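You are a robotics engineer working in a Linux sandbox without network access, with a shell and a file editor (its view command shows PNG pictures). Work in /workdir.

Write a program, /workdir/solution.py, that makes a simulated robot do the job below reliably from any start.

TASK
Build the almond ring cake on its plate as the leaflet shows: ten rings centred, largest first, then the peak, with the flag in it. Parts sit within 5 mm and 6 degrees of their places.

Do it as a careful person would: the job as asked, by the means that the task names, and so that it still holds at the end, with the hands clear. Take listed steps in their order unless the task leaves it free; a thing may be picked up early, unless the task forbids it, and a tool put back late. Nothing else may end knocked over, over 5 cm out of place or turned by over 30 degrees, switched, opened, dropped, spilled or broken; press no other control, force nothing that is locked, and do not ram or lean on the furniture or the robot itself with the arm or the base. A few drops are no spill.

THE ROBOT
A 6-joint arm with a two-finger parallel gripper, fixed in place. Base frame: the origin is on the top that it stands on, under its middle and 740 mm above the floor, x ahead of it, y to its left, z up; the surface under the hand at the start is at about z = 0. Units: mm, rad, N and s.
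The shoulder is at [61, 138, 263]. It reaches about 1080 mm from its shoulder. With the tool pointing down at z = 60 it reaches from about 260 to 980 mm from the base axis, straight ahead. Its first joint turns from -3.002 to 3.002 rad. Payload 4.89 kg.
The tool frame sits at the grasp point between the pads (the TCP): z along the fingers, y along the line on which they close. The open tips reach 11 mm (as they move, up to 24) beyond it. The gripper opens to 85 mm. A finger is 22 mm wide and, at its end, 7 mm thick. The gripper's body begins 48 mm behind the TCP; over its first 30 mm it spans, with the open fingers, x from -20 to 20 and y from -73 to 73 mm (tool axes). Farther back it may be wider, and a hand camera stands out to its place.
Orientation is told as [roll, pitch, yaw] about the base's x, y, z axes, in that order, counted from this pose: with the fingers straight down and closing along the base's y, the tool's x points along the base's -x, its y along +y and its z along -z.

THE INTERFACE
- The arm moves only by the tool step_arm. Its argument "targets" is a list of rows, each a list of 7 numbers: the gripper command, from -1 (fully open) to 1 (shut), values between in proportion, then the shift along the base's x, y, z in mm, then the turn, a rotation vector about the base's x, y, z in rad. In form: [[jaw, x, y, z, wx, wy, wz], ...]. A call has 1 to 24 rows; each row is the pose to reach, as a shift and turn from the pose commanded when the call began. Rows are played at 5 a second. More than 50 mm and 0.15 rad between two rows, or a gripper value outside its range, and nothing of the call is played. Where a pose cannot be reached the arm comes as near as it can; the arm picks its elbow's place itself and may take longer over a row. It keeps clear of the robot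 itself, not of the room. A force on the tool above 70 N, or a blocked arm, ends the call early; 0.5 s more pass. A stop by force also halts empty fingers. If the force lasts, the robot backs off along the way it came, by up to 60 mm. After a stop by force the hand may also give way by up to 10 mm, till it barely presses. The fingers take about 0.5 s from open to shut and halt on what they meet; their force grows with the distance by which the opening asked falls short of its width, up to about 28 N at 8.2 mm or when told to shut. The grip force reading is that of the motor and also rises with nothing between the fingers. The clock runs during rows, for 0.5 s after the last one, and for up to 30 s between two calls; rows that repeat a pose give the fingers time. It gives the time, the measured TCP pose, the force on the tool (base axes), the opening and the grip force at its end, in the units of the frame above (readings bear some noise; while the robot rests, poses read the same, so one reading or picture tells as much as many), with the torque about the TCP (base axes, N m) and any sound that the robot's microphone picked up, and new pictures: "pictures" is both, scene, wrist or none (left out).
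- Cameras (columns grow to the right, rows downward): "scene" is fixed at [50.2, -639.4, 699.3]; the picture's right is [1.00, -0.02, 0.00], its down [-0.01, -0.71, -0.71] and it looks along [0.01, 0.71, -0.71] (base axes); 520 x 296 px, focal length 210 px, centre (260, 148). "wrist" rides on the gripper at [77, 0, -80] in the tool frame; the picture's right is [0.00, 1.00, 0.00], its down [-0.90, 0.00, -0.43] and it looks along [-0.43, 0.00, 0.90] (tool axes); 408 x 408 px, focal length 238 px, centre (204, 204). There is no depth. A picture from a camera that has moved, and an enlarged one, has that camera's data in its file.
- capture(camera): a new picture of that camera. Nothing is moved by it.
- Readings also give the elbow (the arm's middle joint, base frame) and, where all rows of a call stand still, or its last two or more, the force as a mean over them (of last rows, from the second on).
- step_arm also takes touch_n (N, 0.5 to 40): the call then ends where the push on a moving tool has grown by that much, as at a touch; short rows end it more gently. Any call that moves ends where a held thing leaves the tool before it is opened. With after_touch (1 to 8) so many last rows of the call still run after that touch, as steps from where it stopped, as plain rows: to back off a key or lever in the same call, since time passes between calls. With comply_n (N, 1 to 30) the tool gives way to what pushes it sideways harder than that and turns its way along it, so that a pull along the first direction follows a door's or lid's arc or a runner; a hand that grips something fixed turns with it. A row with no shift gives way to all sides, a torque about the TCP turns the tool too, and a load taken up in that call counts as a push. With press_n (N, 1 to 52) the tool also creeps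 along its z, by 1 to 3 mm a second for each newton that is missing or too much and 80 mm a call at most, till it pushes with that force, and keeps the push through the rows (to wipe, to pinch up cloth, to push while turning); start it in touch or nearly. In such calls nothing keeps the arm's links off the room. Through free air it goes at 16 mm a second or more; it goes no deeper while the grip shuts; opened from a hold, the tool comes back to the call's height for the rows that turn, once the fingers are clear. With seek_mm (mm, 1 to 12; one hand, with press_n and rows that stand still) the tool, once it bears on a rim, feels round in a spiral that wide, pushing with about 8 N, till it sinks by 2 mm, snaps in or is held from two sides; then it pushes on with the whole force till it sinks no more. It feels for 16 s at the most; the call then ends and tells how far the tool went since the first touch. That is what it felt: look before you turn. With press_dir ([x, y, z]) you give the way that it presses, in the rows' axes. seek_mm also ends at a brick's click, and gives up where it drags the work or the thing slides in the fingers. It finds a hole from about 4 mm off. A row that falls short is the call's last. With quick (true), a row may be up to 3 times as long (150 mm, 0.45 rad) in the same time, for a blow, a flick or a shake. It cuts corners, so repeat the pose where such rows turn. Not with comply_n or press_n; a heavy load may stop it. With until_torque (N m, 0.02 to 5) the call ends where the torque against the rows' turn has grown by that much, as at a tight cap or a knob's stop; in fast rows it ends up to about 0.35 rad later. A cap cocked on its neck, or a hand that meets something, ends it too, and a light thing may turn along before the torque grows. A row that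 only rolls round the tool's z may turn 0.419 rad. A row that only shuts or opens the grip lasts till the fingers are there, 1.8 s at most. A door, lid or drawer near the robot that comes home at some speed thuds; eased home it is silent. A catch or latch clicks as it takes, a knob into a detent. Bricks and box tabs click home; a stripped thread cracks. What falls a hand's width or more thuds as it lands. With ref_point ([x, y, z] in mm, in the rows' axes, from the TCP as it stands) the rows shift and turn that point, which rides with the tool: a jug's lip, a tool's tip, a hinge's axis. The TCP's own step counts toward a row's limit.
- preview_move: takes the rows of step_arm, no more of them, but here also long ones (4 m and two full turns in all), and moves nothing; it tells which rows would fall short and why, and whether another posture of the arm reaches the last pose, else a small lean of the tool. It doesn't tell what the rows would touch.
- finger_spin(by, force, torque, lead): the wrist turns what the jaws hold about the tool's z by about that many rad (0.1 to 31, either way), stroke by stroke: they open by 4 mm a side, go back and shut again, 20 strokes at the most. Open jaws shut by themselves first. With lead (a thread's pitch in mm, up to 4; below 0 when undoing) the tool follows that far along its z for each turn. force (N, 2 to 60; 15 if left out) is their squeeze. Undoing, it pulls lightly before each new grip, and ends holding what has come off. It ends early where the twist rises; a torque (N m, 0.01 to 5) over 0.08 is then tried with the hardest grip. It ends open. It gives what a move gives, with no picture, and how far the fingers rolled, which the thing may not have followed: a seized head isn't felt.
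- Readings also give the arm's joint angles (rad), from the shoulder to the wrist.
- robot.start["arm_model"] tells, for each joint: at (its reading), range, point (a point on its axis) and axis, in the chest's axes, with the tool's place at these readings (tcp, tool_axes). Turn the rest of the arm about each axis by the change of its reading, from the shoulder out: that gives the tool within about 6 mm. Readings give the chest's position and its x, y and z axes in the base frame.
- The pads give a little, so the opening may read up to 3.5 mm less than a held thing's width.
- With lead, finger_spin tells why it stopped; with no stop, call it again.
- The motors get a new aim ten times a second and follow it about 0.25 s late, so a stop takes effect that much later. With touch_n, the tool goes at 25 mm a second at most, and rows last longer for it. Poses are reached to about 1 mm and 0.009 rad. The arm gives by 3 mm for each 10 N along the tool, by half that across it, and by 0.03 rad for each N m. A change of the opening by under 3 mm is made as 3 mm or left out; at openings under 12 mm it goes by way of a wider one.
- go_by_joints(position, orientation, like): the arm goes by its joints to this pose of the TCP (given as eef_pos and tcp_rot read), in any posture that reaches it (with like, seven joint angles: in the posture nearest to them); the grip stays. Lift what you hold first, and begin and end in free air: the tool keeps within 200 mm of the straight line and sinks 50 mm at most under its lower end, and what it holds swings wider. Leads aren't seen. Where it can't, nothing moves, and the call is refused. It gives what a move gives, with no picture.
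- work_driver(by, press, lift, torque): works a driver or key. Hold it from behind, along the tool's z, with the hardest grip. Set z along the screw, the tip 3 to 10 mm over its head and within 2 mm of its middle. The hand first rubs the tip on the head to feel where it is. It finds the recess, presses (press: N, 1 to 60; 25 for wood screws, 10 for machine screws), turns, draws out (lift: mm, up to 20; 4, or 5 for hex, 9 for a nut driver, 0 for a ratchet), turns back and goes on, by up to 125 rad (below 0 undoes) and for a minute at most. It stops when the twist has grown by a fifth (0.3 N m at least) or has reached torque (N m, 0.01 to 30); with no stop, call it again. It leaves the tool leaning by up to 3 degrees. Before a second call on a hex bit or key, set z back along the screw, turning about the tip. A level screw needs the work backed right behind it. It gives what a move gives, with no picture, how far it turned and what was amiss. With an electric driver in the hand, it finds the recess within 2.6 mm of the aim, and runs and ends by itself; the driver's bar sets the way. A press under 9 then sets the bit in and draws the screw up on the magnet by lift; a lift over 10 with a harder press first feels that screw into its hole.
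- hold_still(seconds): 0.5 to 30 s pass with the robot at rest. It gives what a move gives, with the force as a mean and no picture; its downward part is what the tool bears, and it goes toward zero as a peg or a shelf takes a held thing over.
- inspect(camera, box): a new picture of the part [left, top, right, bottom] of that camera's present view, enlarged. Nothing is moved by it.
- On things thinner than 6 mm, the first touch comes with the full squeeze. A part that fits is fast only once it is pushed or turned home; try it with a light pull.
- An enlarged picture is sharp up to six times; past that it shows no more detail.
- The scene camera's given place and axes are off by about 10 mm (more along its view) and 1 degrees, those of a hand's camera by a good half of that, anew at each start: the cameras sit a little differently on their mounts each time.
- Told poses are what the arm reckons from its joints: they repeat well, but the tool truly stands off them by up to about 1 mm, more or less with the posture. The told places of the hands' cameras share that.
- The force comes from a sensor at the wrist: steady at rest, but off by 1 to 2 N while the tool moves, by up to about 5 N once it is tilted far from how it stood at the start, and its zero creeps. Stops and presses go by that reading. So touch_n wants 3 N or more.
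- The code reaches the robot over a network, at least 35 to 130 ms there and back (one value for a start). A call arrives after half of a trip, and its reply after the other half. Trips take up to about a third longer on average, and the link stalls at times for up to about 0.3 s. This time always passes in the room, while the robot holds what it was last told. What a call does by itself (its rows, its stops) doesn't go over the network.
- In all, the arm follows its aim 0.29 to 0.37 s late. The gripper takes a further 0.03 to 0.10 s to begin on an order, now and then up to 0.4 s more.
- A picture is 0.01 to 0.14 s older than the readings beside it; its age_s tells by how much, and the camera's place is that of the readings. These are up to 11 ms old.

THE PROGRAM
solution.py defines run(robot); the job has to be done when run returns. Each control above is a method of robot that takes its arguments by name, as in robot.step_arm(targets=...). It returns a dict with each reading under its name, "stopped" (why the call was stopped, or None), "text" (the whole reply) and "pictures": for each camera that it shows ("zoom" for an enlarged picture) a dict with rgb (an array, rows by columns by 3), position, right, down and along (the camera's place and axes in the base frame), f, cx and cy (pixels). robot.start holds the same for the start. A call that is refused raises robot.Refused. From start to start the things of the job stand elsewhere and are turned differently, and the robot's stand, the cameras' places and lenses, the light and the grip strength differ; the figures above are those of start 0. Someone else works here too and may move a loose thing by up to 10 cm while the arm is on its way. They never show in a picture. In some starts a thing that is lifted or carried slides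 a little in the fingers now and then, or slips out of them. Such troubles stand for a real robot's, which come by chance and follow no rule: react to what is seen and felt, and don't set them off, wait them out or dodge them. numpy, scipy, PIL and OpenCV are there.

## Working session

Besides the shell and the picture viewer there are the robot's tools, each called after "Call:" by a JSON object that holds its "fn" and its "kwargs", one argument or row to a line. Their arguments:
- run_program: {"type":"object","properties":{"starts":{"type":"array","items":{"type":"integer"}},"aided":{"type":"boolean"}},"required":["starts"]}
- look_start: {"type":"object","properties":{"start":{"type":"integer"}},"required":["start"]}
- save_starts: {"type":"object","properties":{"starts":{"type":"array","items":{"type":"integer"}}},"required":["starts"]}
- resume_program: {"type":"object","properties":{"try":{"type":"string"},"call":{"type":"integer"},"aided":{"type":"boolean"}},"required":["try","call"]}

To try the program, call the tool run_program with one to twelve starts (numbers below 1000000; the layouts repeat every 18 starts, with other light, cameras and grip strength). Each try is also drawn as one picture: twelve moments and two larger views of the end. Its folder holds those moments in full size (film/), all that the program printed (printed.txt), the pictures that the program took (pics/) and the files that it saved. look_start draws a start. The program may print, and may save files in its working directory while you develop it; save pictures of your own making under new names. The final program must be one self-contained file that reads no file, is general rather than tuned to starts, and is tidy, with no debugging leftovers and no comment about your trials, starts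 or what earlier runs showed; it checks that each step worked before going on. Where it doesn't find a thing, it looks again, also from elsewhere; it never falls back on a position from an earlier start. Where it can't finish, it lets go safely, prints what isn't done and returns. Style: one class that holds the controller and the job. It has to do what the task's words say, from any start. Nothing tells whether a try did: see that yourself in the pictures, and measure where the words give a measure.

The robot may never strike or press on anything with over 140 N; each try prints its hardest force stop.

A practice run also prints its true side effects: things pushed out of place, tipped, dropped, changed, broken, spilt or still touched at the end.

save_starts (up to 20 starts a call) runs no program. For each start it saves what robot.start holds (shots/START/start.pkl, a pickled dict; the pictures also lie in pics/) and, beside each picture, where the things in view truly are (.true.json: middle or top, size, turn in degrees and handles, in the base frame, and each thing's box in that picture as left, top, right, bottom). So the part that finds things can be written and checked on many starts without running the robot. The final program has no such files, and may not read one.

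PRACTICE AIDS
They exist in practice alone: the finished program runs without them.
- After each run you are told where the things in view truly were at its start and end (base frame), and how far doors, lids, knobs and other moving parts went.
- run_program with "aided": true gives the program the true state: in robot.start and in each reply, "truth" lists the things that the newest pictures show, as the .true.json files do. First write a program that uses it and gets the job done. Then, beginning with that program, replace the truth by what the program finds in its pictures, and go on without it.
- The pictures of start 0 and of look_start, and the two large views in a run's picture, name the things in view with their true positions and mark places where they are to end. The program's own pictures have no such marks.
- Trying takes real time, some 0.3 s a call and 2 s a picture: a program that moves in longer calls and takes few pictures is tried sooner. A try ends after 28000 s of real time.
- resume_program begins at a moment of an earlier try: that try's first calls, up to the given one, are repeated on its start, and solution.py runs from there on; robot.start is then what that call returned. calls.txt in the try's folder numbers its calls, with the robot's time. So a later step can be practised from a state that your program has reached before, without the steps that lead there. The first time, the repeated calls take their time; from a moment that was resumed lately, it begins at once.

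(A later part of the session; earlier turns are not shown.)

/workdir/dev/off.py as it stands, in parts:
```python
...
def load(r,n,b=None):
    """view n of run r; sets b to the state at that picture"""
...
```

View /workdir/runs/069_start1009/film.png

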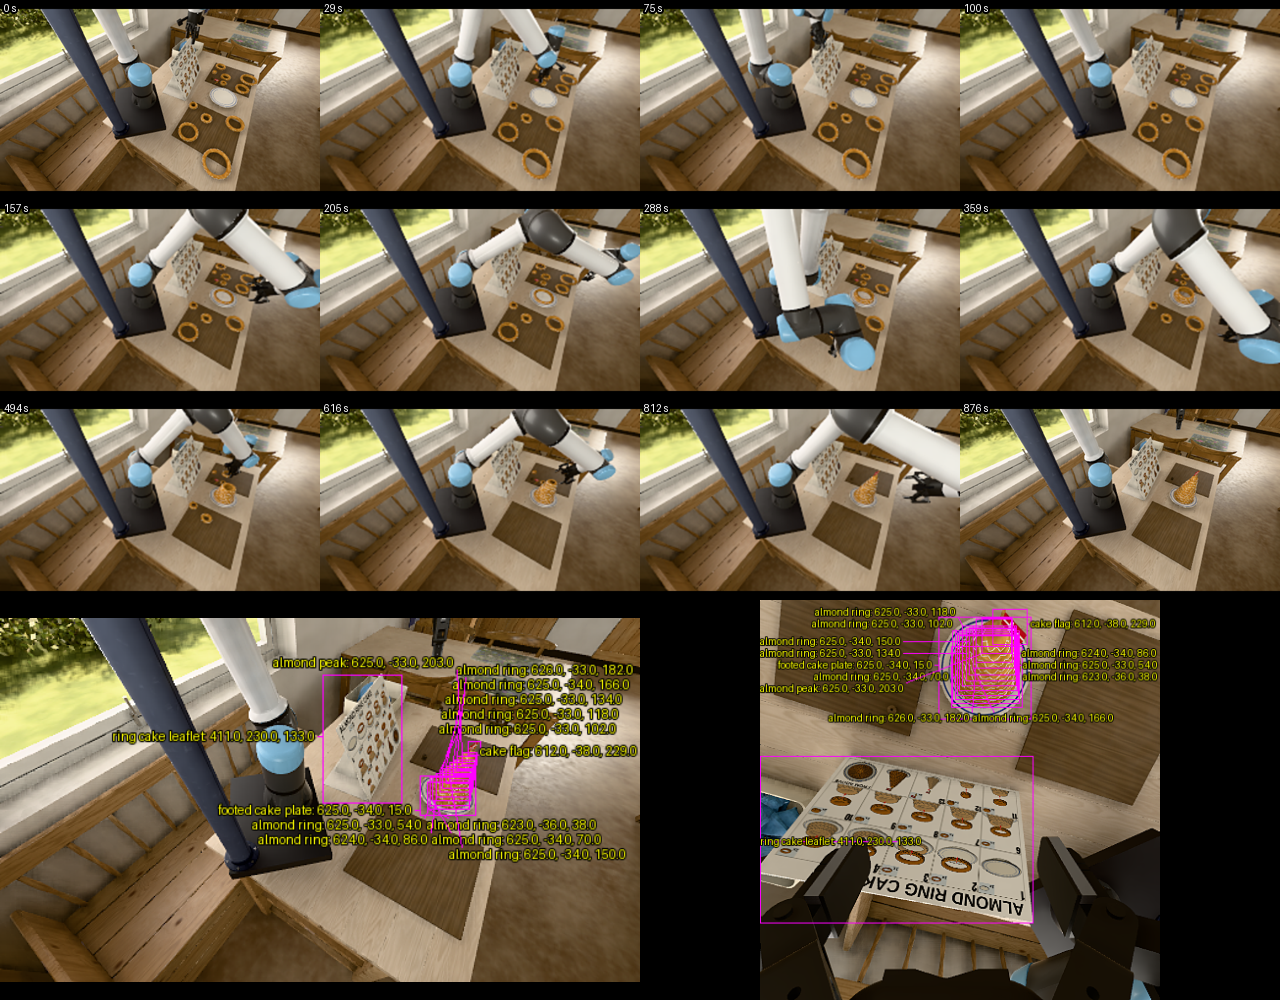

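```bash
cd /workdir; ls runs/069_start1009 runs/069_start1009/film; cat runs/069_start1009/printed.txt; tail -3 runs/069_start1009/calls.txt | cut -c1-300; ls shots/100 shots/100/pics 2>/dev/null; python - <<'EOF'
import json,glob
f=sorted(glob.glob('/workdir/shots/100/**/*.true.json',recursive=True))
print(f)
d=json.load(open(f[0]))
for x in (d if isinstance(d,list) else d.get('things',d)):
    if 'flag' in str(x) or 'peak' in str(x) or 'plate' in str(x): print(x)
EOF
```

```text
runs/069_start1009:
calls.txt
film
film.png
pics
printed.txt
solution.py

runs/069_start1009/film:
00_0s.png
01_29s.png
02_75s.png
03_100s.png
04_157s.png
05_205s.png
06_288s.png
07_359s.png
08_494s.png
09_616s.png
10_812s.png
11_876s.png
Trying again: the 140 mm ring slipped out of the fingers.
Trying again: the 130 mm ring slipped out of the fingers.
Trying again: the 120 mm ring has moved.
Trying again: the 120 mm ring slipped out of the fingers.
Trying again: the 100 mm ring has slid in the fingers.
Trying again: the 60 mm ring has slid in the fingers.
412 873.4 s step_arm
413 873.5 s capture
414 875.5 s step_arm
shots/100:
pics
start.pkl

shots/100/pics:
000_scene.json
000_scene.png
000_scene.true.json
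000_wrist.json
000_wrist.png
000_wrist.true.json
['/workdir/shots/100/pics/000_scene.true.json', '/workdir/shots/100/pics/000_wrist.true.json']
{'name': 'footed cake plate', 'centre': [561.0, 34.0, 15.0], 'size': [190.0, 190.0, 30.0], 'yaw': 47.0, 'tilt': 0, 'foot_top_z': [0.0, 30.0], 'box': [205, 103, 242, 126]}
{'name': 'almond peak', 'centre': [719.0, 229.0, 21.0], 'size': [38.0, 38.0, 25.0], 'yaw': 100.0, 'tilt': 0, 'foot_top_z': [8.0, 33.0], 'box': [234, 88, 240, 94]}
{'name': 'cake flag', 'centre': [661.0, 187.0, 42.0], 'size': [42.0, 13.0, 66.0], 'yaw': 45.0, 'tilt': 0, 'foot_top_z': [9.0, 75.0]}
```

Call:
{"fn": "run_program", "kwargs": {
  "starts": [1018,1019,1020,1021,1022,1023,1024,1025,1026,1027],
  "aided": false
}}

```text
start 1018: the program ran to its end; ended at 806 s after 383 calls; force stops 0; side effects: none; picture: runs/070_start1018/film.png
truly, at the start (base frame, mm): footed cake plate middle [561.0, 34.0, 15.0], turned 47.0 degrees; almond ring middle [358.0, -426.0, 15.0], turned -25.0 degrees; almond ring middle [937.0, 188.0, 16.0], turned 135.0 degrees; almond ring middle [219.0, -261.0, 16.0], turned 176.0 degrees; almond ring middle [564.0, -318.0, 16.0], turned 25.0 degrees; almond ring middle [823.0, 46.0, 16.0], turned -107.0 degrees; almond ring middle [818.0, 297.0, 16.0], turned -156.0 degrees; almond ring middle [774.0, 174.0, 16.0], turned 45.0 degrees; almond ring middle [443.0, -242.0, 16.0], turned -61.0 degrees; almond ring middle [357.0, -129.0, 16.0], turned 142.0 degrees; almond ring middle [684.0, 120.0, 16.0], turned 29.0 degrees; almond peak middle [719.0, 229.0, 21.0], turned 100.0 degrees; cake flag middle [661.0, 187.0, 42.0], turned 45.0 degrees; ring cake leaflet middle [372.0, 160.0, 133.0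], turned 42.0 degrees
truly, at the end (base frame, mm): footed cake plate middle [561.0, 34.0, 15.0], turned 47.0 degrees; almond ring middle [561.0, 35.0, 38.0], turned 16.0 degrees; almond ring middle [561.0, 35.0, 54.0], turned 55.0 degrees; almond ring middle [562.0, 35.0, 70.0], turned -123.0 degrees; almond ring middle [561.0, 35.0, 86.0], turned 42.0 degrees; almond ring middle [562.0, 35.0, 102.0], turned -106.0 degrees; almond ring middle [561.0, 35.0, 118.0], turned -175.0 degrees; almond ring middle [562.0, 34.0, 134.0], turned 34.0 degrees; almond ring middle [563.0, 34.0, 150.0], turned -41.0 degrees; almond ring middle [562.0, 35.0, 166.0], turned 170.0 degrees; almond ring middle [561.0, 34.0, 182.0], turned -50.0 degrees; almond peak middle [560.0, 34.0, 203.0], turned 82.0 degrees; cake flag middle [574.0, 28.0, 229.0], turned -21.0 degrees; ring cake leaflet middle [373.0, 159.0, 133.0], turned 43.0 degrees
Trying again: the 110 mm ring slipped out of the fingers.
Trying again: the 110 mm ring has slid in the fingers.

start 1019: the program ran to its end; ended at 835 s after 398 calls; force stops 0; side effects: none; picture: runs/070_start1019/film.png
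truly, at the start (base frame, mm): footed cake plate middle [601.0, 49.0, 15.0], turned 45.0 degrees; almond ring middle [414.0, -372.0, 16.0], turned -43.0 degrees; almond ring middle [964.0, 202.0, 16.0], turned 46.0 degrees; almond ring middle [323.0, -192.0, 16.0], turned 43.0 degrees; almond ring middle [621.0, -252.0, 16.0], turned 174.0 degrees; almond ring middle [871.0, 56.0, 16.0], turned 131.0 degrees; almond ring middle [826.0, 379.0, 16.0], turned 137.0 degrees; almond ring middle [894.0, 302.0, 16.0], turned -47.0 degrees; almond ring middle [449.0, -141.0, 16.0], turned 97.0 degrees; almond ring middle [433.0, 1.0, 16.0], turned -40.0 degrees; almond ring middle [704.0, 184.0, 16.0], turned -16.0 degrees; almond peak middle [791.0, 281.0, 21.0], turned -65.0 degrees; cake flag middle [639.0, 227.0, 12.0], turned 155.0 degrees; ring cake leaflet middle [373.0, 191.0, 133.0], turned 48.0 degrees; right cooling board middle [838.0, 210.0, 14.0], turned 46.0 degrees
truly, at the end (base frame, mm): footed cake plate middle [601.0, 50.0, 15.0], turned 45.0 degrees; almond ring middle [602.0, 50.0, 38.0], turned 7.0 degrees; almond ring middle [601.0, 51.0, 54.0], turned -44.0 degrees; almond ring middle [601.0, 50.0, 70.0], turned 84.0 degrees; almond ring middle [600.0, 50.0, 86.0], turned -165.0 degrees; almond ring middle [603.0, 50.0, 102.0], turned 122.0 degrees; almond ring middle [601.0, 50.0, 118.0], turned 107.0 degrees; almond ring middle [602.0, 50.0, 134.0], turned -105.0 degrees; almond ring middle [601.0, 50.0, 150.0], turned 127.0 degrees; almond ring middle [601.0, 50.0, 166.0], turned -39.0 degrees; almond ring middle [600.0, 50.0, 182.0], turned -26.0 degrees; almond peak middle [601.0, 50.0, 203.0], turned -86.0 degrees; cake flag middle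 [589.0, 42.0, 229.0], turned -148.0 degrees; ring cake leaflet middle [373.0, 192.0, 133.0], turned 47.0 degrees
Trying again: the 130 mm ring has slid in the fingers.
Trying again: the 120 mm ring slipped out of the fingers.
Trying again: the 90 mm ring has slid in the fingers.

start 1020: the program ran to its end; ended at 740 s after 345 calls; force stops 0; side effects: none; picture: runs/070_start1020/film.png
truly, at the start (base frame, mm): footed cake plate middle [590.0, -2.0, 15.0], turned -43.0 degrees; almond ring middle [417.0, -374.0, 16.0], turned 104.0 degrees; almond ring middle [943.0, 156.0, 16.0], turned 45.0 degrees; almond ring middle [187.0, -257.0, 14.0], turned -87.0 degrees; almond ring middle [534.0, -253.0, 16.0], turned 40.0 degrees; almond ring middle [825.0, 19.0, 16.0], turned 45.0 degrees; almond ring middle [861.0, 277.0, 16.0], turned -87.0 degrees; almond ring middle [774.0, 173.0, 16.0], turned 45.0 degrees; almond ring middle [423.0, -183.0, 16.0], turned 40.0 degrees; almond ring middle [341.0, -86.0, 16.0], turned 133.0 degrees; almond ring middle [727.0, 81.0, 16.0], turned 45.0 degrees; almond peak middle [711.0, 251.0, 21.0], turned 45.0 degrees; cake flag middle [655.0, 125.0, 11.0], turned -169.0 degrees; ring cake leaflet middle [406.0, 218.0, 133.0], turned 49.0 degrees
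truly, at the end (base frame, mm): footed cake plate middle [590.0, -2.0, 15.0], turned -43.0 degrees; almond ring middle [591.0, -1.0, 38.0], turned 123.0 degrees; almond ring middle [589.0, -1.0, 54.0], turned -34.0 degrees; almond ring middle [590.0, -1.0, 70.0], turned -28.0 degrees; almond ring middle [591.0, -3.0, 86.0], turned 60.0 degrees; almond ring middle [591.0, -2.0, 102.0], turned 34.0 degrees; almond ring middle [589.0, -2.0, 118.0], turned -108.0 degrees; almond ring middle [589.0, 0.0, 134.0], turned 25.0 degrees; almond ring middle [590.0, -2.0, 150.0], turned 60.0 degrees; almond ring middle [590.0, -2.0, 166.0], turned 165.0 degrees; almond ring middle [591.0, -1.0, 182.0], turned 35.0 degrees; almond peak middle [588.0, -1.0, 202.0], turned 13.0 degrees; cake flag middle [599.0, 9.0, 229.0], turned 39.0 degrees; ring cake leaflet middle [402.0, 220.0, 133.0], turned 48.0 degrees
Trying again: the 120 mm ring has slid in the fingers.

start 1021: the program ran to its end; ended at 810 s after 372 calls; force stops 0; side effects: none; picture: runs/070_start1021/film.png
truly, at the start (base frame, mm): footed cake plate middle [548.0, 12.0, 15.0], turned 46.0 degrees; almond ring middle [360.0, -384.0, 16.0], turned 42.0 degrees; almond ring middle [969.0, 153.0, 16.0], turned -6.0 degrees; almond ring middle [286.0, -230.0, 16.0], turned 45.0 degrees; almond ring middle [579.0, -227.0, 16.0], turned -111.0 degrees; almond ring middle [807.0, 38.0, 16.0], turned 113.0 degrees; almond ring middle [788.0, 331.0, 16.0], turned 87.0 degrees; almond ring middle [774.0, 174.0, 16.0], turned 45.0 degrees; almond ring middle [437.0, -260.0, 16.0], turned 40.0 degrees; almond ring middle [371.0, -99.0, 16.0], turned 143.0 degrees; almond ring middle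 [714.0, 99.0, 16.0], turned 65.0 degrees; almond peak middle [711.0, 251.0, 21.0], turned 45.0 degrees; cake flag middle [919.0, 315.0, 6.0], turned 132.0 degrees; ring cake leaflet middle [337.0, 158.0, 133.0], turned 51.0 degrees; blue t-shirt middle [588.0, 622.0, 37.0], its own corners (two of the hem, then the upper outer ends) [[630.0, 643.0, 5.0], [594.0, 601.0, 5.0], [531.0, 539.0, 5.0], [583.0, 691.0, 5.0]], the middle of its top edge [565.0, 603.0, 61.0], 19% lying open; washing basin middle [589.0, 613.0, 43.0], turned 45.0 degrees
truly, at the end (base frame, mm): footed cake plate middle [548.0, 12.0, 15.0], turned 46.0 degrees; almond ring middle [548.0, 12.0, 38.0], turned 92.0 degrees; almond ring middle [548.0, 12.0, 54.0], turned -96.0 degrees; almond ring middle [548.0, 12.0, 70.0], turned 75.0 degrees; almond ring middle [549.0, 13.0, 86.0], turned -90.0 degrees; almond ring middle [549.0, 13.0, 102.0], turned 112.0 degrees; almond ring middle [548.0, 12.0, 118.0], turned 67.0 degrees; almond ring middle [548.0, 13.0, 134.0], turned 26.0 degrees; almond ring middle [549.0, 12.0, 150.0], turned 61.0 degrees; almond ring middle [548.0, 13.0, 166.0], turned 162.0 degrees; almond ring middle [548.0, 12.0, 182.0], turned 54.0 degrees; almond peak middle [549.0, 12.0, 203.0], turned 24.0 degrees; cake flag middle [537.0, 6.0, 229.0], turned -150.0 degrees; ring cake leaflet middle [337.0, 157.0, 133.0], turned 50.0 degrees
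Trying again: the 80 mm ring has moved.

start 1022: the program ran to its end; ended at 774 s after 371 calls; force stops 0; side effects: none; picture: runs/070_start1022/film.png
truly, at the start (base frame, mm): footed cake plate middle [555.0, 19.0, 15.0], turned 46.0 degrees; almond ring middle [409.0, -426.0, 15.0], turned -37.0 degrees; almond ring middle [975.0, 155.0, 16.0], turned 12.0 degrees; almond ring middle [226.0, -275.0, 15.0], turned -148.0 degrees; almond ring middle [560.0, -270.0, 16.0], turned -164.0 degrees; almond ring middle [825.0, 19.0, 16.0], turned 45.0 degrees; almond ring middle [835.0, 269.0, 16.0], turned -34.0 degrees; almond ring middle [774.0, 173.0, 16.0], turned 45.0 degrees; almond ring middle [462.0, -129.0, 16.0], turned 152.0 degrees; almond ring middle [342.0, -76.0, 16.0], turned 41.0 degrees; almond ring middle [694.0, 115.0, 16.0], turned -105.0 degrees; almond peak middle [711.0, 251.0, 21.0], turned 45.0 degrees; cake flag middle [661.0, 187.0, 42.0], turned 45.0 degrees; ring cake leaflet middle [375.0, 168.0, 133.0], turned 46.0 degrees; right cooling board middle [817.0, 166.0, 14.0], turned 45.0 degrees
truly, at the end (base frame, mm): footed cake plate middle [555.0, 19.0, 15.0], turned 46.0 degrees; almond ring middle [555.0, 19.0, 38.0], turned 15.0 degrees; almond ring middle [555.0, 19.0, 54.0], turned -78.0 degrees; almond ring middle [556.0, 18.0, 70.0], turned -112.0 degrees; almond ring middle [555.0, 18.0, 86.0], turned -143.0 degrees; almond ring middle [555.0, 19.0, 102.0], turned 44.0 degrees; almond ring middle [555.0, 20.0, 118.0], turned -54.0 degrees; almond ring middle [555.0, 19.0, 134.0], turned 35.0 degrees; almond ring middle [555.0, 19.0, 150.0], turned -177.0 degrees; almond ring middle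 [555.0, 18.0, 166.0], turned 72.0 degrees; almond ring middle [555.0, 19.0, 182.0], turned -125.0 degrees; almond peak middle [555.0, 19.0, 203.0], turned 7.0 degrees; cake flag middle [570.0, 16.0, 229.0], turned -11.0 degrees; ring cake leaflet middle [378.0, 165.0, 133.0], turned 48.0 degrees
Trying again: the 120 mm ring has moved.
Trying again: the 110 mm ring slipped out of the fingers.
Trying again: the 100 mm ring has slid in the fingers.

start 1023: the program ran to its end; ended at 820 s after 397 calls; force stops 0; side effects: none; picture: runs/070_start1023/film.png
truly, at the start (base frame, mm): footed cake plate middle [563.0, 21.0, 15.0], turned 38.0 degrees; almond ring middle [457.0, -401.0, 16.0], turned -152.0 degrees; almond ring middle [943.0, 156.0, 16.0], turned 45.0 degrees; almond ring middle [197.0, -285.0, 14.0], turned -73.0 degrees; almond ring middle [544.0, -255.0, 16.0], turned 46.0 degrees; almond ring middle [825.0, 19.0, 16.0], turned 45.0 degrees; almond ring middle [810.0, 327.0, 16.0], turned 88.0 degrees; almond ring middle [774.0, 173.0, 16.0], turned 45.0 degrees; almond ring middle [402.0, -185.0, 16.0], turned -120.0 degrees; almond ring middle [345.0, -89.0, 16.0], turned -117.0 degrees; almond ring middle [694.0, 116.0, 16.0], turned -86.0 degrees; almond peak middle [711.0, 251.0, 21.0], turned 45.0 degrees; cake flag middle [911.0, 48.0, 12.0], turned 123.0 degrees; ring cake leaflet middle [365.0, 167.0, 133.0], turned 42.0 degrees; right cooling board middle [817.0, 166.0, 14.0], turned 45.0 degrees
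truly, at the end (base frame, mm): footed cake plate middle [563.0, 21.0, 15.0], turned 38.0 degrees; almond ring middle [561.0, 21.0, 38.0], turned -129.0 degrees; almond ring middle [562.0, 22.0, 54.0], turned 16.0 degrees; almond ring middle [562.0, 23.0, 70.0], turned -44.0 degrees; almond ring middle [562.0, 21.0, 86.0], turned 67.0 degrees; almond ring middle [562.0, 22.0, 102.0], turned 41.0 degrees; almond ring middle [563.0, 22.0, 118.0], turned 66.0 degrees; almond ring middle [564.0, 22.0, 134.0], turned 35.0 degrees; almond ring middle [562.0, 22.0, 150.0], turned -101.0 degrees; almond ring middle [562.0, 22.0, 166.0], turned -87.0 degrees; almond ring middle [563.0, 23.0, 182.0], turned -85.0 degrees; almond peak middle [562.0, 21.0, 203.0], turned 24.0 degrees; cake flag middle [565.0, 8.0, 229.0], turned -80.0 degrees; ring cake leaflet middle [365.0, 166.0, 133.0], turned 42.0 degrees
Trying again: the 130 mm ring has moved.
Trying again: the 100 mm ring slipped out of the fingers.

start 1024: the program ran to its end; ended at 754 s after 358 calls; force stops 0; side effects: none; picture: runs/070_start1024/film.png
truly, at the start (base frame, mm): footed cake plate middle [601.0, -40.0, 15.0], turned -132.0 degrees; almond ring middle [397.0, -367.0, 16.0], turned 42.0 degrees; almond ring middle [957.0, 144.0, 16.0], turned -130.0 degrees; almond ring middle [194.0, -250.0, 15.0], turned 70.0 degrees; almond ring middle [528.0, -261.0, 16.0], turned 42.0 degrees; almond ring middle [825.0, 19.0, 16.0], turned 45.0 degrees; almond ring middle [812.0, 330.0, 16.0], turned -114.0 degrees; almond ring middle [787.0, 162.0, 16.0], turned 116.0 degrees; almond ring middle [415.0, -194.0, 16.0], turned 42.0 degrees; almond ring middle [389.0, -112.0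, 16.0], turned -140.0 degrees; almond ring middle [942.0, 309.0, 8.0], turned 11.0 degrees; almond peak middle [865.0, 216.0, 21.0], turned 88.0 degrees; cake flag middle [706.0, 117.0, 12.0], turned 136.0 degrees; ring cake leaflet middle [401.0, 195.0, 133.0], turned 47.0 degrees; right cooling board middle [817.0, 166.0, 14.0], turned 45.0 degrees
truly, at the end (base frame, mm): footed cake plate middle [601.0, -40.0, 15.0], turned -132.0 degrees; almond ring middle [600.0, -40.0, 38.0], turned 83.0 degrees; almond ring middle [601.0, -40.0, 54.0], turned 151.0 degrees; almond ring middle [601.0, -40.0, 70.0], turned 109.0 degrees; almond ring middle [601.0, -41.0, 86.0], turned 61.0 degrees; almond ring middle [601.0, -40.0, 102.0], turned 33.0 degrees; almond ring middle [601.0, -40.0, 118.0], turned -133.0 degrees; almond ring middle [601.0, -40.0, 134.0], turned 95.0 degrees; almond ring middle [602.0, -40.0, 150.0], turned 62.0 degrees; almond ring middle [601.0, -40.0, 166.0], turned -119.0 degrees; almond ring middle [602.0, -41.0, 182.0], turned -17.0 degrees; almond peak middle [601.0, -40.0, 203.0], turned 78.0 degrees; cake flag middle [588.0, -45.0, 229.0], turned -156.0 degrees; ring cake leaflet middle [402.0, 194.0, 133.0], turned 47.0 degrees

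start 1025: the program ran to its end; ended at 756 s after 362 calls; force stops 0; side effects: none; picture: runs/070_start1025/film.png
truly, at the start (base frame, mm): footed cake plate middle [572.0, 2.0, 15.0], turned 47.0 degrees; almond ring middle [375.0, -438.0, 15.0], turned 136.0 degrees; almond ring middle [943.0, 156.0, 16.0], turned 45.0 degrees; almond ring middle [228.0, -266.0, 16.0], turned -102.0 degrees; almond ring middle [490.0, -293.0, 16.0], turned 21.0 degrees; almond ring middle [843.0, 33.0, 16.0], turned 145.0 degrees; almond ring middle [808.0, 316.0, 16.0], turned 45.0 degrees; almond ring middle [774.0, 173.0, 16.0], turned 45.0 degrees; almond ring middle [421.0, -163.0, 16.0], turned 133.0 degrees; almond ring middle [389.0, -35.0, 16.0], turned 40.0 degrees; almond ring middle [716.0, 83.0, 16.0], turned 179.0 degrees; almond peak middle [737.0, 256.0, 21.0], turned 60.0 degrees; cake flag middle [667.0, 124.0, 12.0], turned -156.0 degrees; ring cake leaflet middle [377.0, 195.0, 133.0], turned 41.0 degrees; right cooling board middle [817.0, 166.0, 14.0], turned 45.0 degrees
truly, at the end (base frame, mm): footed cake plate middle [572.0, 2.0, 15.0], turned 47.0 degrees; almond ring middle [572.0, 1.0, 38.0], turned -175.0 degrees; almond ring middle [571.0, 2.0, 54.0], turned 45.0 degrees; almond ring middle [571.0, 2.0, 70.0], turned -82.0 degrees; almond ring middle [572.0, 3.0, 86.0], turned 52.0 degrees; almond ring middle [572.0, 1.0, 102.0], turned 136.0 degrees; almond ring middle [571.0, 1.0, 118.0], turned 25.0 degrees; almond ring middle [571.0, 2.0, 134.0], turned 35.0 degrees; almond ring middle [571.0, 1.0, 150.0], turned 152.0 degrees; almond ring middle [571.0, 2.0, 166.0], turned 50.0 degrees; almond ring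 middle [572.0, 1.0, 182.0], turned 179.0 degrees; almond peak middle [571.0, 1.0, 203.0], turned 41.0 degrees; cake flag middle [584.0, 10.0, 228.0], turned 34.0 degrees; ring cake leaflet middle [379.0, 194.0, 133.0], turned 42.0 degrees
Trying again: the flag has slid in the fingers.

start 1026: the program ran to its end; ended at 714 s after 338 calls; force stops 0; side effects: none; picture: runs/070_start1026/film.png
truly, at the start (base frame, mm): footed cake plate middle [650.0, -73.0, 15.0], turned 145.0 degrees; almond ring middle [408.0, -377.0, 16.0], turned -41.0 degrees; almond ring middle [942.0, 152.0, 16.0], turned 44.0 degrees; almond ring middle [240.0, -252.0, 16.0], turned 47.0 degrees; almond ring middle [555.0, -284.0, 16.0], turned -117.0 degrees; almond ring middle [822.0, 17.0, 16.0], turned 44.0 degrees; almond ring middle [811.0, 315.0, 16.0], turned 44.0 degrees; almond ring middle [774.0, 172.0, 16.0], turned 44.0 degrees; almond ring middle [398.0, -192.0, 16.0], turned -77.0 degrees; almond ring middle [329.0, -86.0, 16.0], turned -51.0 degrees; almond ring middle [725.0, 81.0, 16.0], turned 44.0 degrees; almond peak middle [841.0, 221.0, 21.0], turned -151.0 degrees; cake flag middle [677.0, 128.0, 12.0], turned -127.0 degrees; ring cake leaflet middle [414.0, 235.0, 133.0], turned 37.0 degrees; right cooling board middle [816.0, 164.0, 14.0], turned 44.0 degrees
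truly, at the end (base frame, mm): footed cake plate middle [650.0, -73.0, 15.0], turned 145.0 degrees; almond ring middle [650.0, -73.0, 38.0], turned -21.0 degrees; almond ring middle [650.0, -72.0, 54.0], turned 35.0 degrees; almond ring middle [651.0, -73.0, 70.0], turned 97.0 degrees; almond ring middle [649.0, -72.0, 86.0], turned -89.0 degrees; almond ring middle [650.0, -72.0, 102.0], turned 34.0 degrees; almond ring middle [650.0, -72.0, 118.0], turned 14.0 degrees; almond ring middle [650.0, -72.0, 134.0], turned 24.0 degrees; almond ring middle [651.0, -73.0, 150.0], turned -68.0 degrees; almond ring middle [650.0, -72.0, 166.0], turned -29.0 degrees; almond ring middle [651.0, -73.0, 182.0], turned 35.0 degrees; almond peak middle [651.0, -72.0, 203.0], turned -161.0 degrees; cake flag middle [640.0, -79.0, 229.0], turned -147.0 degrees

start 1027: the program ran to its end; ended at 756 s after 363 calls; force stops 0; side effects: none; picture: runs/070_start1027/film.png
truly, at the start (base frame, mm): footed cake plate middle [625.0, -34.0, 15.0], turned -135.0 degrees; almond ring middle [367.0, -422.0, 15.0], turned -46.0 degrees; almond ring middle [945.0, 103.0, 16.0], turned 62.0 degrees; almond ring middle [286.0, -230.0, 16.0], turned 45.0 degrees; almond ring middle [593.0, -239.0, 16.0], turned -52.0 degrees; almond ring middle [825.0, 19.0, 16.0], turned 45.0 degrees; almond ring middle [808.0, 316.0, 16.0], turned 45.0 degrees; almond ring middle [774.0, 174.0, 16.0], turned 45.0 degrees; almond ring middle [434.0, -167.0, 16.0], turned 12.0 degrees; almond ring middle [390.0, -53.0, 16.0], turned -100.0 degrees; almond ring middle [715.0, 108.0, 16.0], turned 164.0 degrees; almond peak middle [711.0, 251.0, 21.0], turned 45.0 degrees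; cake flag middle [667.0, 145.0, 12.0], turned 116.0 degrees; ring cake leaflet middle [413.0, 227.0, 133.0], turned 51.0 degrees; left cooling board middle [414.0, -237.0, 4.0], turned 45.0 degrees
truly, at the end (base frame, mm): footed cake plate middle [625.0, -34.0, 15.0], turned -135.0 degrees; almond ring middle [625.0, -34.0, 38.0], turned 3.0 degrees; almond ring middle [625.0, -33.0, 54.0], turned -7.0 degrees; almond ring middle [625.0, -33.0, 70.0], turned 65.0 degrees; almond ring middle [624.0, -33.0, 86.0], turned -33.0 degrees; almond ring middle [626.0, -33.0, 102.0], turned 35.0 degrees; almond ring middle [626.0, -33.0, 118.0], turned 25.0 degrees; almond ring middle [626.0, -32.0, 134.0], turned 25.0 degrees; almond ring middle [625.0, -33.0, 150.0], turned 34.0 degrees; almond ring middle [625.0, -34.0, 166.0], turned -89.0 degrees; almond ring middle [625.0, -32.0, 182.0], turned 154.0 degrees; almond peak middle [625.0, -33.0, 203.0], turned 14.0 degrees; cake flag middle [611.0, -35.0, 229.0], turned -171.0 degrees; ring cake leaflet middle [414.0, 228.0, 133.0], turned 52.0 degrees
Trying again: the 130 mm ring has slid in the fingers.
```

```bash
cd /workdir && for s in 1018 1020 1022 1025; do echo $s; grep capture runs/070_start$s/calls.txt | tail -14 | tr '\n' ';'; echo; tail -1 runs/070_start$s/calls.txt; done
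cat > solution.py <<'EOF'
def run(robot):
    seen = list(robot.start.get("truth") or [])
    seen += robot.capture(camera="scene").get("truth") or []
    for thing in seen:
        if "flag" in thing["name"] or "peak" in thing["name"] or thing.get("tilt"):
            print(thing["name"], thing.get("centre"), "yaw", thing.get("yaw"), "tilt", thing.get("tilt"))
EOF
```

```text
1018
340 695.5 s capture;342 700.2 s capture;347 716.9 s capture;349 721.3 s capture;351 725.7 s capture;354 732.8 s capture;356 739.9 s capture;358 744.5 s capture;360 749.1 s capture;363 756.8 s capture;375 790.2 s capture;377 794.6 s capture;379 797.6 s capture;382 804.3 s capture;
383 806.4 s step_arm
1020
300 622.0 s capture;304 634.8 s capture;309 650.4 s capture;311 655.1 s capture;313 659.7 s capture;316 666.9 s capture;318 674.1 s capture;320 679.1 s capture;322 683.5 s capture;325 691.2 s capture;337 723.8 s capture;339 728.3 s capture;341 731.4 s capture;344 738.3 s capture;
345 740.4 s step_arm
1022
328 663.1 s capture;330 667.8 s capture;335 684.2 s capture;337 688.8 s capture;339 693.1 s capture;342 700.2 s capture;344 707.2 s capture;346 711.8 s capture;348 716.4 s capture;351 724.0 s capture;363 758.4 s capture;365 762.7 s capture;367 765.7 s capture;370 772.4 s capture;
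371 774.4 s step_arm
1025
319 647.1 s capture;321 650.1 s capture;326 666.5 s capture;328 670.9 s capture;330 675.3 s capture;333 682.4 s capture;335 689.6 s capture;337 694.2 s capture;339 698.8 s capture;342 706.5 s capture;354 740.1 s capture;356 744.5 s capture;358 747.5 s capture;361 754.3 s capture;
362 756.3 s step_arm
```

Call:
{"fn": "resume_program", "kwargs": {
  "try": "runs/070_start1025",
  "call": 362,
  "aided": true
}}

```text
start 1025: the program ran to its end; ended at 756 s after 1 calls; force stops 0; side effects: none; picture: runs/071_start1025/film.png
truly, at the start (base frame, mm): footed cake plate middle [572.0, 2.0, 15.0], turned 47.0 degrees; almond ring middle [375.0, -438.0, 15.0], turned 136.0 degrees; almond ring middle [943.0, 156.0, 16.0], turned 45.0 degrees; almond ring middle [228.0, -266.0, 16.0], turned -102.0 degrees; almond ring middle [490.0, -293.0, 16.0], turned 21.0 degrees; almond ring middle [843.0, 33.0, 16.0], turned 145.0 degrees; almond ring middle [808.0, 316.0, 16.0], turned 45.0 degrees; almond ring middle [774.0, 173.0, 16.0], turned 45.0 degrees; almond ring middle [421.0, -163.0, 16.0], turned 133.0 degrees; almond ring middle [389.0, -35.0, 16.0], turned 40.0 degrees; almond ring middle [716.0, 83.0, 16.0], turned 179.0 degrees; almond peak middle [737.0, 256.0, 21.0], turned 60.0 degrees; cake flag middle [667.0, 124.0, 12.0], turned -156.0 degrees; ring cake leaflet middle [377.0, 195.0, 133.0], turned 41.0 degrees; right cooling board middle [817.0, 166.0, 14.0], turned 45.0 degrees
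truly, at the end (base frame, mm): footed cake plate middle [572.0, 2.0, 15.0], turned 47.0 degrees; almond ring middle [572.0, 1.0, 38.0], turned -175.0 degrees; almond ring middle [571.0, 2.0, 54.0], turned 45.0 degrees; almond ring middle [571.0, 2.0, 70.0], turned -82.0 degrees; almond ring middle [572.0, 3.0, 86.0], turned 52.0 degrees; almond ring middle [572.0, 1.0, 102.0], turned 136.0 degrees; almond ring middle [571.0, 1.0, 118.0], turned 25.0 degrees; almond ring middle [571.0, 2.0, 134.0], turned 35.0 degrees; almond ring middle [571.0, 1.0, 150.0], turned 152.0 degrees; almond ring middle [571.0, 2.0, 166.0], turned 50.0 degrees; almond ring middle [572.0, 1.0, 182.0], turned 179.0 degrees; almond peak middle [571.0, 1.0, 203.0], turned 41.0 degrees; cake flag middle [584.0, 10.0, 228.0], turned 34.0 degrees; ring cake leaflet middle [379.0, 194.0, 133.0], turned 42.0 degrees
almond peak [571.0, 1.0, 203.0] yaw 41.0 tilt 0
cake flag [584.0, 10.0, 228.0] yaw 34.0 tilt 4
almond peak [571.0, 1.0, 203.0] yaw 41.0 tilt 0
cake flag [584.0, 10.0, 228.0] yaw 34.0 tilt 4
```

Call:
{"fn": "resume_program", "kwargs": {
  "try": "runs/070_start1018",
  "call": 383,
  "aided": true
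}}

```text
start 1018: the program ran to its end; ended at 807 s after 1 calls; force stops 0; side effects: none; picture: runs/072_start1018/film.png
truly, at the start (base frame, mm): footed cake plate middle [561.0, 34.0, 15.0], turned 47.0 degrees; almond ring middle [358.0, -426.0, 15.0], turned -25.0 degrees; almond ring middle [937.0, 188.0, 16.0], turned 135.0 degrees; almond ring middle [219.0, -261.0, 16.0], turned 176.0 degrees; almond ring middle [564.0, -318.0, 16.0], turned 25.0 degrees; almond ring middle [823.0, 46.0, 16.0], turned -107.0 degrees; almond ring middle [818.0, 297.0, 16.0], turned -156.0 degrees; almond ring middle [774.0, 174.0, 16.0], turned 45.0 degrees; almond ring middle [443.0, -242.0, 16.0], turned -61.0 degrees; almond ring middle [357.0, -129.0, 16.0], turned 142.0 degrees; almond ring middle [684.0, 120.0, 16.0], turned 29.0 degrees; almond peak middle [719.0, 229.0, 21.0], turned 100.0 degrees; cake flag middle [661.0, 187.0, 42.0], turned 45.0 degrees; ring cake leaflet middle [372.0, 160.0, 133.0], turned 42.0 degrees
truly, at the end (base frame, mm): footed cake plate middle [561.0, 34.0, 15.0], turned 47.0 degrees; almond ring middle [561.0, 35.0, 38.0], turned 16.0 degrees; almond ring middle [561.0, 35.0, 54.0], turned 55.0 degrees; almond ring middle [562.0, 35.0, 70.0], turned -123.0 degrees; almond ring middle [561.0, 35.0, 86.0], turned 42.0 degrees; almond ring middle [562.0, 35.0, 102.0], turned -106.0 degrees; almond ring middle [561.0, 35.0, 118.0], turned -175.0 degrees; almond ring middle [562.0, 34.0, 134.0], turned 34.0 degrees; almond ring middle [563.0, 34.0, 150.0], turned -41.0 degrees; almond ring middle [562.0, 35.0, 166.0], turned 170.0 degrees; almond ring middle [561.0, 34.0, 182.0], turned -50.0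 degrees; almond peak middle [560.0, 34.0, 203.0], turned 82.0 degrees; cake flag middle [574.0, 28.0, 229.0], turned -21.0 degrees; ring cake leaflet middle [373.0, 159.0, 133.0], turned 43.0 degrees
almond peak [560.0, 34.0, 203.0] yaw 82.0 tilt 0
cake flag [574.0, 28.0, 229.0] yaw -21.0 tilt 3
almond peak [560.0, 34.0, 203.0] yaw 82.0 tilt 0
cake flag [574.0, 28.0, 229.0] yaw -21.0 tilt 3
```

Call:
{"fn": "resume_program", "kwargs": {
  "try": "runs/070_start1019",
  "call": 398,
  "aided": true
}}

```text
start 1019: the program ran to its end; ended at 836 s after 1 calls; force stops 0; side effects: none; picture: runs/073_start1019/film.png
truly, at the start (base frame, mm): footed cake plate middle [601.0, 49.0, 15.0], turned 45.0 degrees; almond ring middle [414.0, -372.0, 16.0], turned -43.0 degrees; almond ring middle [964.0, 202.0, 16.0], turned 46.0 degrees; almond ring middle [323.0, -192.0, 16.0], turned 43.0 degrees; almond ring middle [621.0, -252.0, 16.0], turned 174.0 degrees; almond ring middle [871.0, 56.0, 16.0], turned 131.0 degrees; almond ring middle [826.0, 379.0, 16.0], turned 137.0 degrees; almond ring middle [894.0, 302.0, 16.0], turned -47.0 degrees; almond ring middle [449.0, -141.0, 16.0], turned 97.0 degrees; almond ring middle [433.0, 1.0, 16.0], turned -40.0 degrees; almond ring middle [704.0, 184.0, 16.0], turned -16.0 degrees; almond peak middle [791.0, 281.0, 21.0], turned -65.0 degrees; cake flag middle [639.0, 227.0, 12.0], turned 155.0 degrees; ring cake leaflet middle [373.0, 191.0, 133.0], turned 48.0 degrees; right cooling board middle [838.0, 210.0, 14.0], turned 46.0 degrees
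truly, at the end (base frame, mm): footed cake plate middle [601.0, 50.0, 15.0], turned 45.0 degrees; almond ring middle [602.0, 50.0, 38.0], turned 7.0 degrees; almond ring middle [601.0, 51.0, 54.0], turned -44.0 degrees; almond ring middle [601.0, 50.0, 70.0], turned 84.0 degrees; almond ring middle [600.0, 50.0, 86.0], turned -165.0 degrees; almond ring middle [603.0, 50.0, 102.0], turned 122.0 degrees; almond ring middle [601.0, 50.0, 118.0], turned 107.0 degrees; almond ring middle [602.0, 50.0, 134.0], turned -105.0 degrees; almond ring middle [601.0, 50.0, 150.0], turned 127.0 degrees; almond ring middle [601.0, 50.0, 166.0], turned -39.0 degrees; almond ring middle [600.0, 50.0, 182.0], turned -26.0 degrees; almond peak middle [601.0, 50.0, 203.0], turned -86.0 degrees; cake flag middle [589.0, 42.0, 229.0], turned -148.0 degrees; ring cake leaflet middle [373.0, 192.0, 133.0], turned 47.0 degrees
almond peak [601.0, 50.0, 203.0] yaw -86.0 tilt 0
cake flag [589.0, 42.0, 229.0] yaw -148.0 tilt 0
almond peak [601.0, 50.0, 203.0] yaw -86.0 tilt 0
cake flag [589.0, 42.0, 229.0] yaw -148.0 tilt 0
```

Call:
{"fn": "resume_program", "kwargs": {
  "try": "runs/070_start1020",
  "call": 345,
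  "aided": true
}}

```text
start 1020: the program ran to its end; ended at 741 s after 1 calls; force stops 0; side effects: none; picture: runs/074_start1020/film.png
truly, at the start (base frame, mm): footed cake plate middle [590.0, -2.0, 15.0], turned -43.0 degrees; almond ring middle [417.0, -374.0, 16.0], turned 104.0 degrees; almond ring middle [943.0, 156.0, 16.0], turned 45.0 degrees; almond ring middle [187.0, -257.0, 14.0], turned -87.0 degrees; almond ring middle [534.0, -253.0, 16.0], turned 40.0 degrees; almond ring middle [825.0, 19.0, 16.0], turned 45.0 degrees; almond ring middle [861.0, 277.0, 16.0], turned -87.0 degrees; almond ring middle [774.0, 173.0, 16.0], turned 45.0 degrees; almond ring middle [423.0, -183.0, 16.0], turned 40.0 degrees; almond ring middle [341.0, -86.0, 16.0], turned 133.0 degrees; almond ring middle [727.0, 81.0, 16.0], turned 45.0 degrees; almond peak middle [711.0, 251.0, 21.0], turned 45.0 degrees; cake flag middle [655.0, 125.0, 11.0], turned -169.0 degrees; ring cake leaflet middle [406.0, 218.0, 133.0], turned 49.0 degrees
truly, at the end (base frame, mm): footed cake plate middle [590.0, -2.0, 15.0], turned -43.0 degrees; almond ring middle [591.0, -1.0, 38.0], turned 123.0 degrees; almond ring middle [589.0, -1.0, 54.0], turned -34.0 degrees; almond ring middle [590.0, -1.0, 70.0], turned -28.0 degrees; almond ring middle [591.0, -3.0, 86.0], turned 60.0 degrees; almond ring middle [591.0, -2.0, 102.0], turned 34.0 degrees; almond ring middle [589.0, -2.0, 118.0], turned -108.0 degrees; almond ring middle [589.0, 0.0, 134.0], turned 25.0 degrees; almond ring middle [590.0, -2.0, 150.0], turned 60.0 degrees; almond ring middle [590.0, -2.0, 166.0], turned 165.0 degrees; almond ring middle [591.0, -1.0, 182.0], turned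 35.0 degrees; almond peak middle [588.0, -1.0, 202.0], turned 13.0 degrees; cake flag middle [599.0, 9.0, 229.0], turned 39.0 degrees; ring cake leaflet middle [402.0, 220.0, 133.0], turned 48.0 degrees
almond peak [588.0, -1.0, 202.0] yaw 13.0 tilt 0
cake flag [599.0, 9.0, 229.0] yaw 39.0 tilt 0
almond peak [588.0, -1.0, 202.0] yaw 13.0 tilt 0
```

Call:
{"fn": "resume_program", "kwargs": {
  "try": "runs/070_start1021",
  "call": 372,
  "aided": true
}}

```text
start 1021: the program ran to its end; ended at 810 s after 1 calls; force stops 0; side effects: none; picture: runs/075_start1021/film.png
truly, at the start (base frame, mm): footed cake plate middle [548.0, 12.0, 15.0], turned 46.0 degrees; almond ring middle [360.0, -384.0, 16.0], turned 42.0 degrees; almond ring middle [969.0, 153.0, 16.0], turned -6.0 degrees; almond ring middle [286.0, -230.0, 16.0], turned 45.0 degrees; almond ring middle [579.0, -227.0, 16.0], turned -111.0 degrees; almond ring middle [807.0, 38.0, 16.0], turned 113.0 degrees; almond ring middle [788.0, 331.0, 16.0], turned 87.0 degrees; almond ring middle [774.0, 174.0, 16.0], turned 45.0 degrees; almond ring middle [437.0, -260.0, 16.0], turned 40.0 degrees; almond ring middle [371.0, -99.0, 16.0], turned 143.0 degrees; almond ring middle [714.0, 99.0, 16.0], turned 65.0 degrees; almond peak middle [711.0, 251.0, 21.0], turned 45.0 degrees; cake flag middle [919.0, 315.0, 6.0], turned 132.0 degrees; ring cake leaflet middle [337.0, 158.0, 133.0], turned 51.0 degrees; blue t-shirt middle [588.0, 622.0, 37.0], its own corners (two of the hem, then the upper outer ends) [[630.0, 643.0, 5.0], [594.0, 601.0, 5.0], [531.0, 539.0, 5.0], [583.0, 691.0, 5.0]], the middle of its top edge [565.0, 603.0, 61.0], 19% lying open; washing basin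 middle [589.0, 613.0, 43.0], turned 45.0 degrees
truly, at the end (base frame, mm): footed cake plate middle [548.0, 12.0, 15.0], turned 46.0 degrees; almond ring middle [548.0, 12.0, 38.0], turned 92.0 degrees; almond ring middle [548.0, 12.0, 54.0], turned -96.0 degrees; almond ring middle [548.0, 12.0, 70.0], turned 75.0 degrees; almond ring middle [549.0, 13.0, 86.0], turned -90.0 degrees; almond ring middle [549.0, 13.0, 102.0], turned 112.0 degrees; almond ring middle [548.0, 12.0, 118.0], turned 67.0 degrees; almond ring middle [548.0, 13.0, 134.0], turned 26.0 degrees; almond ring middle [549.0, 12.0, 150.0], turned 61.0 degrees; almond ring middle [548.0, 13.0, 166.0], turned 162.0 degrees; almond ring middle [548.0, 12.0, 182.0], turned 54.0 degrees; almond peak middle [549.0, 12.0, 203.0], turned 24.0 degrees; cake flag middle [537.0, 6.0, 229.0], turned -150.0 degrees; ring cake leaflet middle [337.0, 157.0, 133.0], turned 50.0 degrees
almond peak [549.0, 12.0, 203.0] yaw 24.0 tilt 0
cake flag [537.0, 6.0, 229.0] yaw -150.0 tilt 0
almond peak [549.0, 12.0, 203.0] yaw 24.0 tilt 0
cake flag [537.0, 6.0, 229.0] yaw -150.0 tilt 0
```

Call:
{"fn": "resume_program", "kwargs": {
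  "try": "runs/070_start1022",
  "call": 371,
  "aided": true
}}

```text
start 1022: the program ran to its end; ended at 774 s after 1 calls; force stops 0; side effects: none; picture: runs/076_start1022/film.png
truly, at the start (base frame, mm): footed cake plate middle [555.0, 19.0, 15.0], turned 46.0 degrees; almond ring middle [409.0, -426.0, 15.0], turned -37.0 degrees; almond ring middle [975.0, 155.0, 16.0], turned 12.0 degrees; almond ring middle [226.0, -275.0, 15.0], turned -148.0 degrees; almond ring middle [560.0, -270.0, 16.0], turned -164.0 degrees; almond ring middle [825.0, 19.0, 16.0], turned 45.0 degrees; almond ring middle [835.0, 269.0, 16.0], turned -34.0 degrees; almond ring middle [774.0, 173.0, 16.0], turned 45.0 degrees; almond ring middle [462.0, -129.0, 16.0], turned 152.0 degrees; almond ring middle [342.0, -76.0, 16.0], turned 41.0 degrees; almond ring middle [694.0, 115.0, 16.0], turned -105.0 degrees; almond peak middle [711.0, 251.0, 21.0], turned 45.0 degrees; cake flag middle [661.0, 187.0, 42.0], turned 45.0 degrees; ring cake leaflet middle [375.0, 168.0, 133.0], turned 46.0 degrees; right cooling board middle [817.0, 166.0, 14.0], turned 45.0 degrees
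truly, at the end (base frame, mm): footed cake plate middle [555.0, 19.0, 15.0], turned 46.0 degrees; almond ring middle [555.0, 19.0, 38.0], turned 15.0 degrees; almond ring middle [555.0, 19.0, 54.0], turned -78.0 degrees; almond ring middle [556.0, 18.0, 70.0], turned -112.0 degrees; almond ring middle [555.0, 18.0, 86.0], turned -143.0 degrees; almond ring middle [555.0, 19.0, 102.0], turned 44.0 degrees; almond ring middle [555.0, 20.0, 118.0], turned -54.0 degrees; almond ring middle [555.0, 19.0, 134.0], turned 35.0 degrees; almond ring middle [555.0, 19.0, 150.0], turned -177.0 degrees; almond ring middle [555.0, 18.0, 166.0], turned 72.0 degrees; almond ring middle [555.0, 19.0, 182.0], turned -125.0 degrees; almond peak middle [555.0, 19.0, 203.0], turned 7.0 degrees; cake flag middle [570.0, 16.0, 229.0], turned -11.0 degrees; ring cake leaflet middle [378.0, 165.0, 133.0], turned 48.0 degrees
almond peak [555.0, 19.0, 203.0] yaw 7.0 tilt 0
cake flag [570.0, 16.0, 229.0] yaw -11.0 tilt 3
almond peak [555.0, 19.0, 203.0] yaw 7.0 tilt 0
cake flag [570.0, 16.0, 229.0] yaw -11.0 tilt 3
```

Call:
{"fn": "resume_program", "kwargs": {
  "try": "runs/070_start1023",
  "call": 397,
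  "aided": true
}}

```text
start 1023: the program ran to its end; ended at 820 s after 1 calls; force stops 0; side effects: none; picture: runs/077_start1023/film.png
truly, at the start (base frame, mm): footed cake plate middle [563.0, 21.0, 15.0], turned 38.0 degrees; almond ring middle [457.0, -401.0, 16.0], turned -152.0 degrees; almond ring middle [943.0, 156.0, 16.0], turned 45.0 degrees; almond ring middle [197.0, -285.0, 14.0], turned -73.0 degrees; almond ring middle [544.0, -255.0, 16.0], turned 46.0 degrees; almond ring middle [825.0, 19.0, 16.0], turned 45.0 degrees; almond ring middle [810.0, 327.0, 16.0], turned 88.0 degrees; almond ring middle [774.0, 173.0, 16.0], turned 45.0 degrees; almond ring middle [402.0, -185.0, 16.0], turned -120.0 degrees; almond ring middle [345.0, -89.0, 16.0], turned -117.0 degrees; almond ring middle [694.0, 116.0, 16.0], turned -86.0 degrees; almond peak middle [711.0, 251.0, 21.0], turned 45.0 degrees; cake flag middle [911.0, 48.0, 12.0], turned 123.0 degrees; ring cake leaflet middle [365.0, 167.0, 133.0], turned 42.0 degrees; right cooling board middle [817.0, 166.0, 14.0], turned 45.0 degrees
truly, at the end (base frame, mm): footed cake plate middle [563.0, 21.0, 15.0], turned 38.0 degrees; almond ring middle [561.0, 21.0, 38.0], turned -129.0 degrees; almond ring middle [562.0, 22.0, 54.0], turned 16.0 degrees; almond ring middle [562.0, 23.0, 70.0], turned -44.0 degrees; almond ring middle [562.0, 21.0, 86.0], turned 67.0 degrees; almond ring middle [562.0, 22.0, 102.0], turned 41.0 degrees; almond ring middle [563.0, 22.0, 118.0], turned 66.0 degrees; almond ring middle [564.0, 22.0, 134.0], turned 35.0 degrees; almond ring middle [562.0, 22.0, 150.0], turned -101.0 degrees; almond ring middle [562.0, 22.0, 166.0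], turned -87.0 degrees; almond ring middle [563.0, 23.0, 182.0], turned -85.0 degrees; almond peak middle [562.0, 21.0, 203.0], turned 24.0 degrees; cake flag middle [565.0, 8.0, 229.0], turned -80.0 degrees; ring cake leaflet middle [365.0, 166.0, 133.0], turned 42.0 degrees
almond peak [562.0, 21.0, 203.0] yaw 24.0 tilt 0
cake flag [565.0, 8.0, 229.0] yaw -80.0 tilt 0
almond peak [562.0, 21.0, 203.0] yaw 24.0 tilt 0
cake flag [565.0, 8.0, 229.0] yaw -80.0 tilt 0
```

Call:
{"fn": "resume_program", "kwargs": {
  "try": "runs/070_start1024",
  "call": 358,
  "aided": true
}}

```text
start 1024: the program ran to its end; ended at 754 s after 1 calls; force stops 0; side effects: none; picture: runs/078_start1024/film.png
truly, at the start (base frame, mm): footed cake plate middle [601.0, -40.0, 15.0], turned -132.0 degrees; almond ring middle [397.0, -367.0, 16.0], turned 42.0 degrees; almond ring middle [957.0, 144.0, 16.0], turned -130.0 degrees; almond ring middle [194.0, -250.0, 15.0], turned 70.0 degrees; almond ring middle [528.0, -261.0, 16.0], turned 42.0 degrees; almond ring middle [825.0, 19.0, 16.0], turned 45.0 degrees; almond ring middle [812.0, 330.0, 16.0], turned -114.0 degrees; almond ring middle [787.0, 162.0, 16.0], turned 116.0 degrees; almond ring middle [415.0, -194.0, 16.0], turned 42.0 degrees; almond ring middle [389.0, -112.0, 16.0], turned -140.0 degrees; almond ring middle [942.0, 309.0, 8.0], turned 11.0 degrees; almond peak middle [865.0, 216.0, 21.0], turned 88.0 degrees; cake flag middle [706.0, 117.0, 12.0], turned 136.0 degrees; ring cake leaflet middle [401.0, 195.0, 133.0], turned 47.0 degrees; right cooling board middle [817.0, 166.0, 14.0], turned 45.0 degrees
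truly, at the end (base frame, mm): footed cake plate middle [601.0, -40.0, 15.0], turned -132.0 degrees; almond ring middle [600.0, -40.0, 38.0], turned 83.0 degrees; almond ring middle [601.0, -40.0, 54.0], turned 151.0 degrees; almond ring middle [601.0, -40.0, 70.0], turned 109.0 degrees; almond ring middle [601.0, -41.0, 86.0], turned 61.0 degrees; almond ring middle [601.0, -40.0, 102.0], turned 33.0 degrees; almond ring middle [601.0, -40.0, 118.0], turned -133.0 degrees; almond ring middle [601.0, -40.0, 134.0], turned 95.0 degrees; almond ring middle [602.0, -40.0, 150.0], turned 62.0 degrees; almond ring middle [601.0, -40.0, 166.0], turned -119.0 degrees; almond ring middle [602.0, -41.0, 182.0], turned -17.0 degrees; almond peak middle [601.0, -40.0, 203.0], turned 78.0 degrees; cake flag middle [588.0, -45.0, 229.0], turned -156.0 degrees; ring cake leaflet middle [402.0, 194.0, 133.0], turned 47.0 degrees
almond peak [601.0, -40.0, 203.0] yaw 78.0 tilt 0
cake flag [588.0, -45.0, 229.0] yaw -156.0 tilt 0
almond peak [601.0, -40.0, 203.0] yaw 78.0 tilt 0
cake flag [588.0, -45.0, 229.0] yaw -156.0 tilt 0
```

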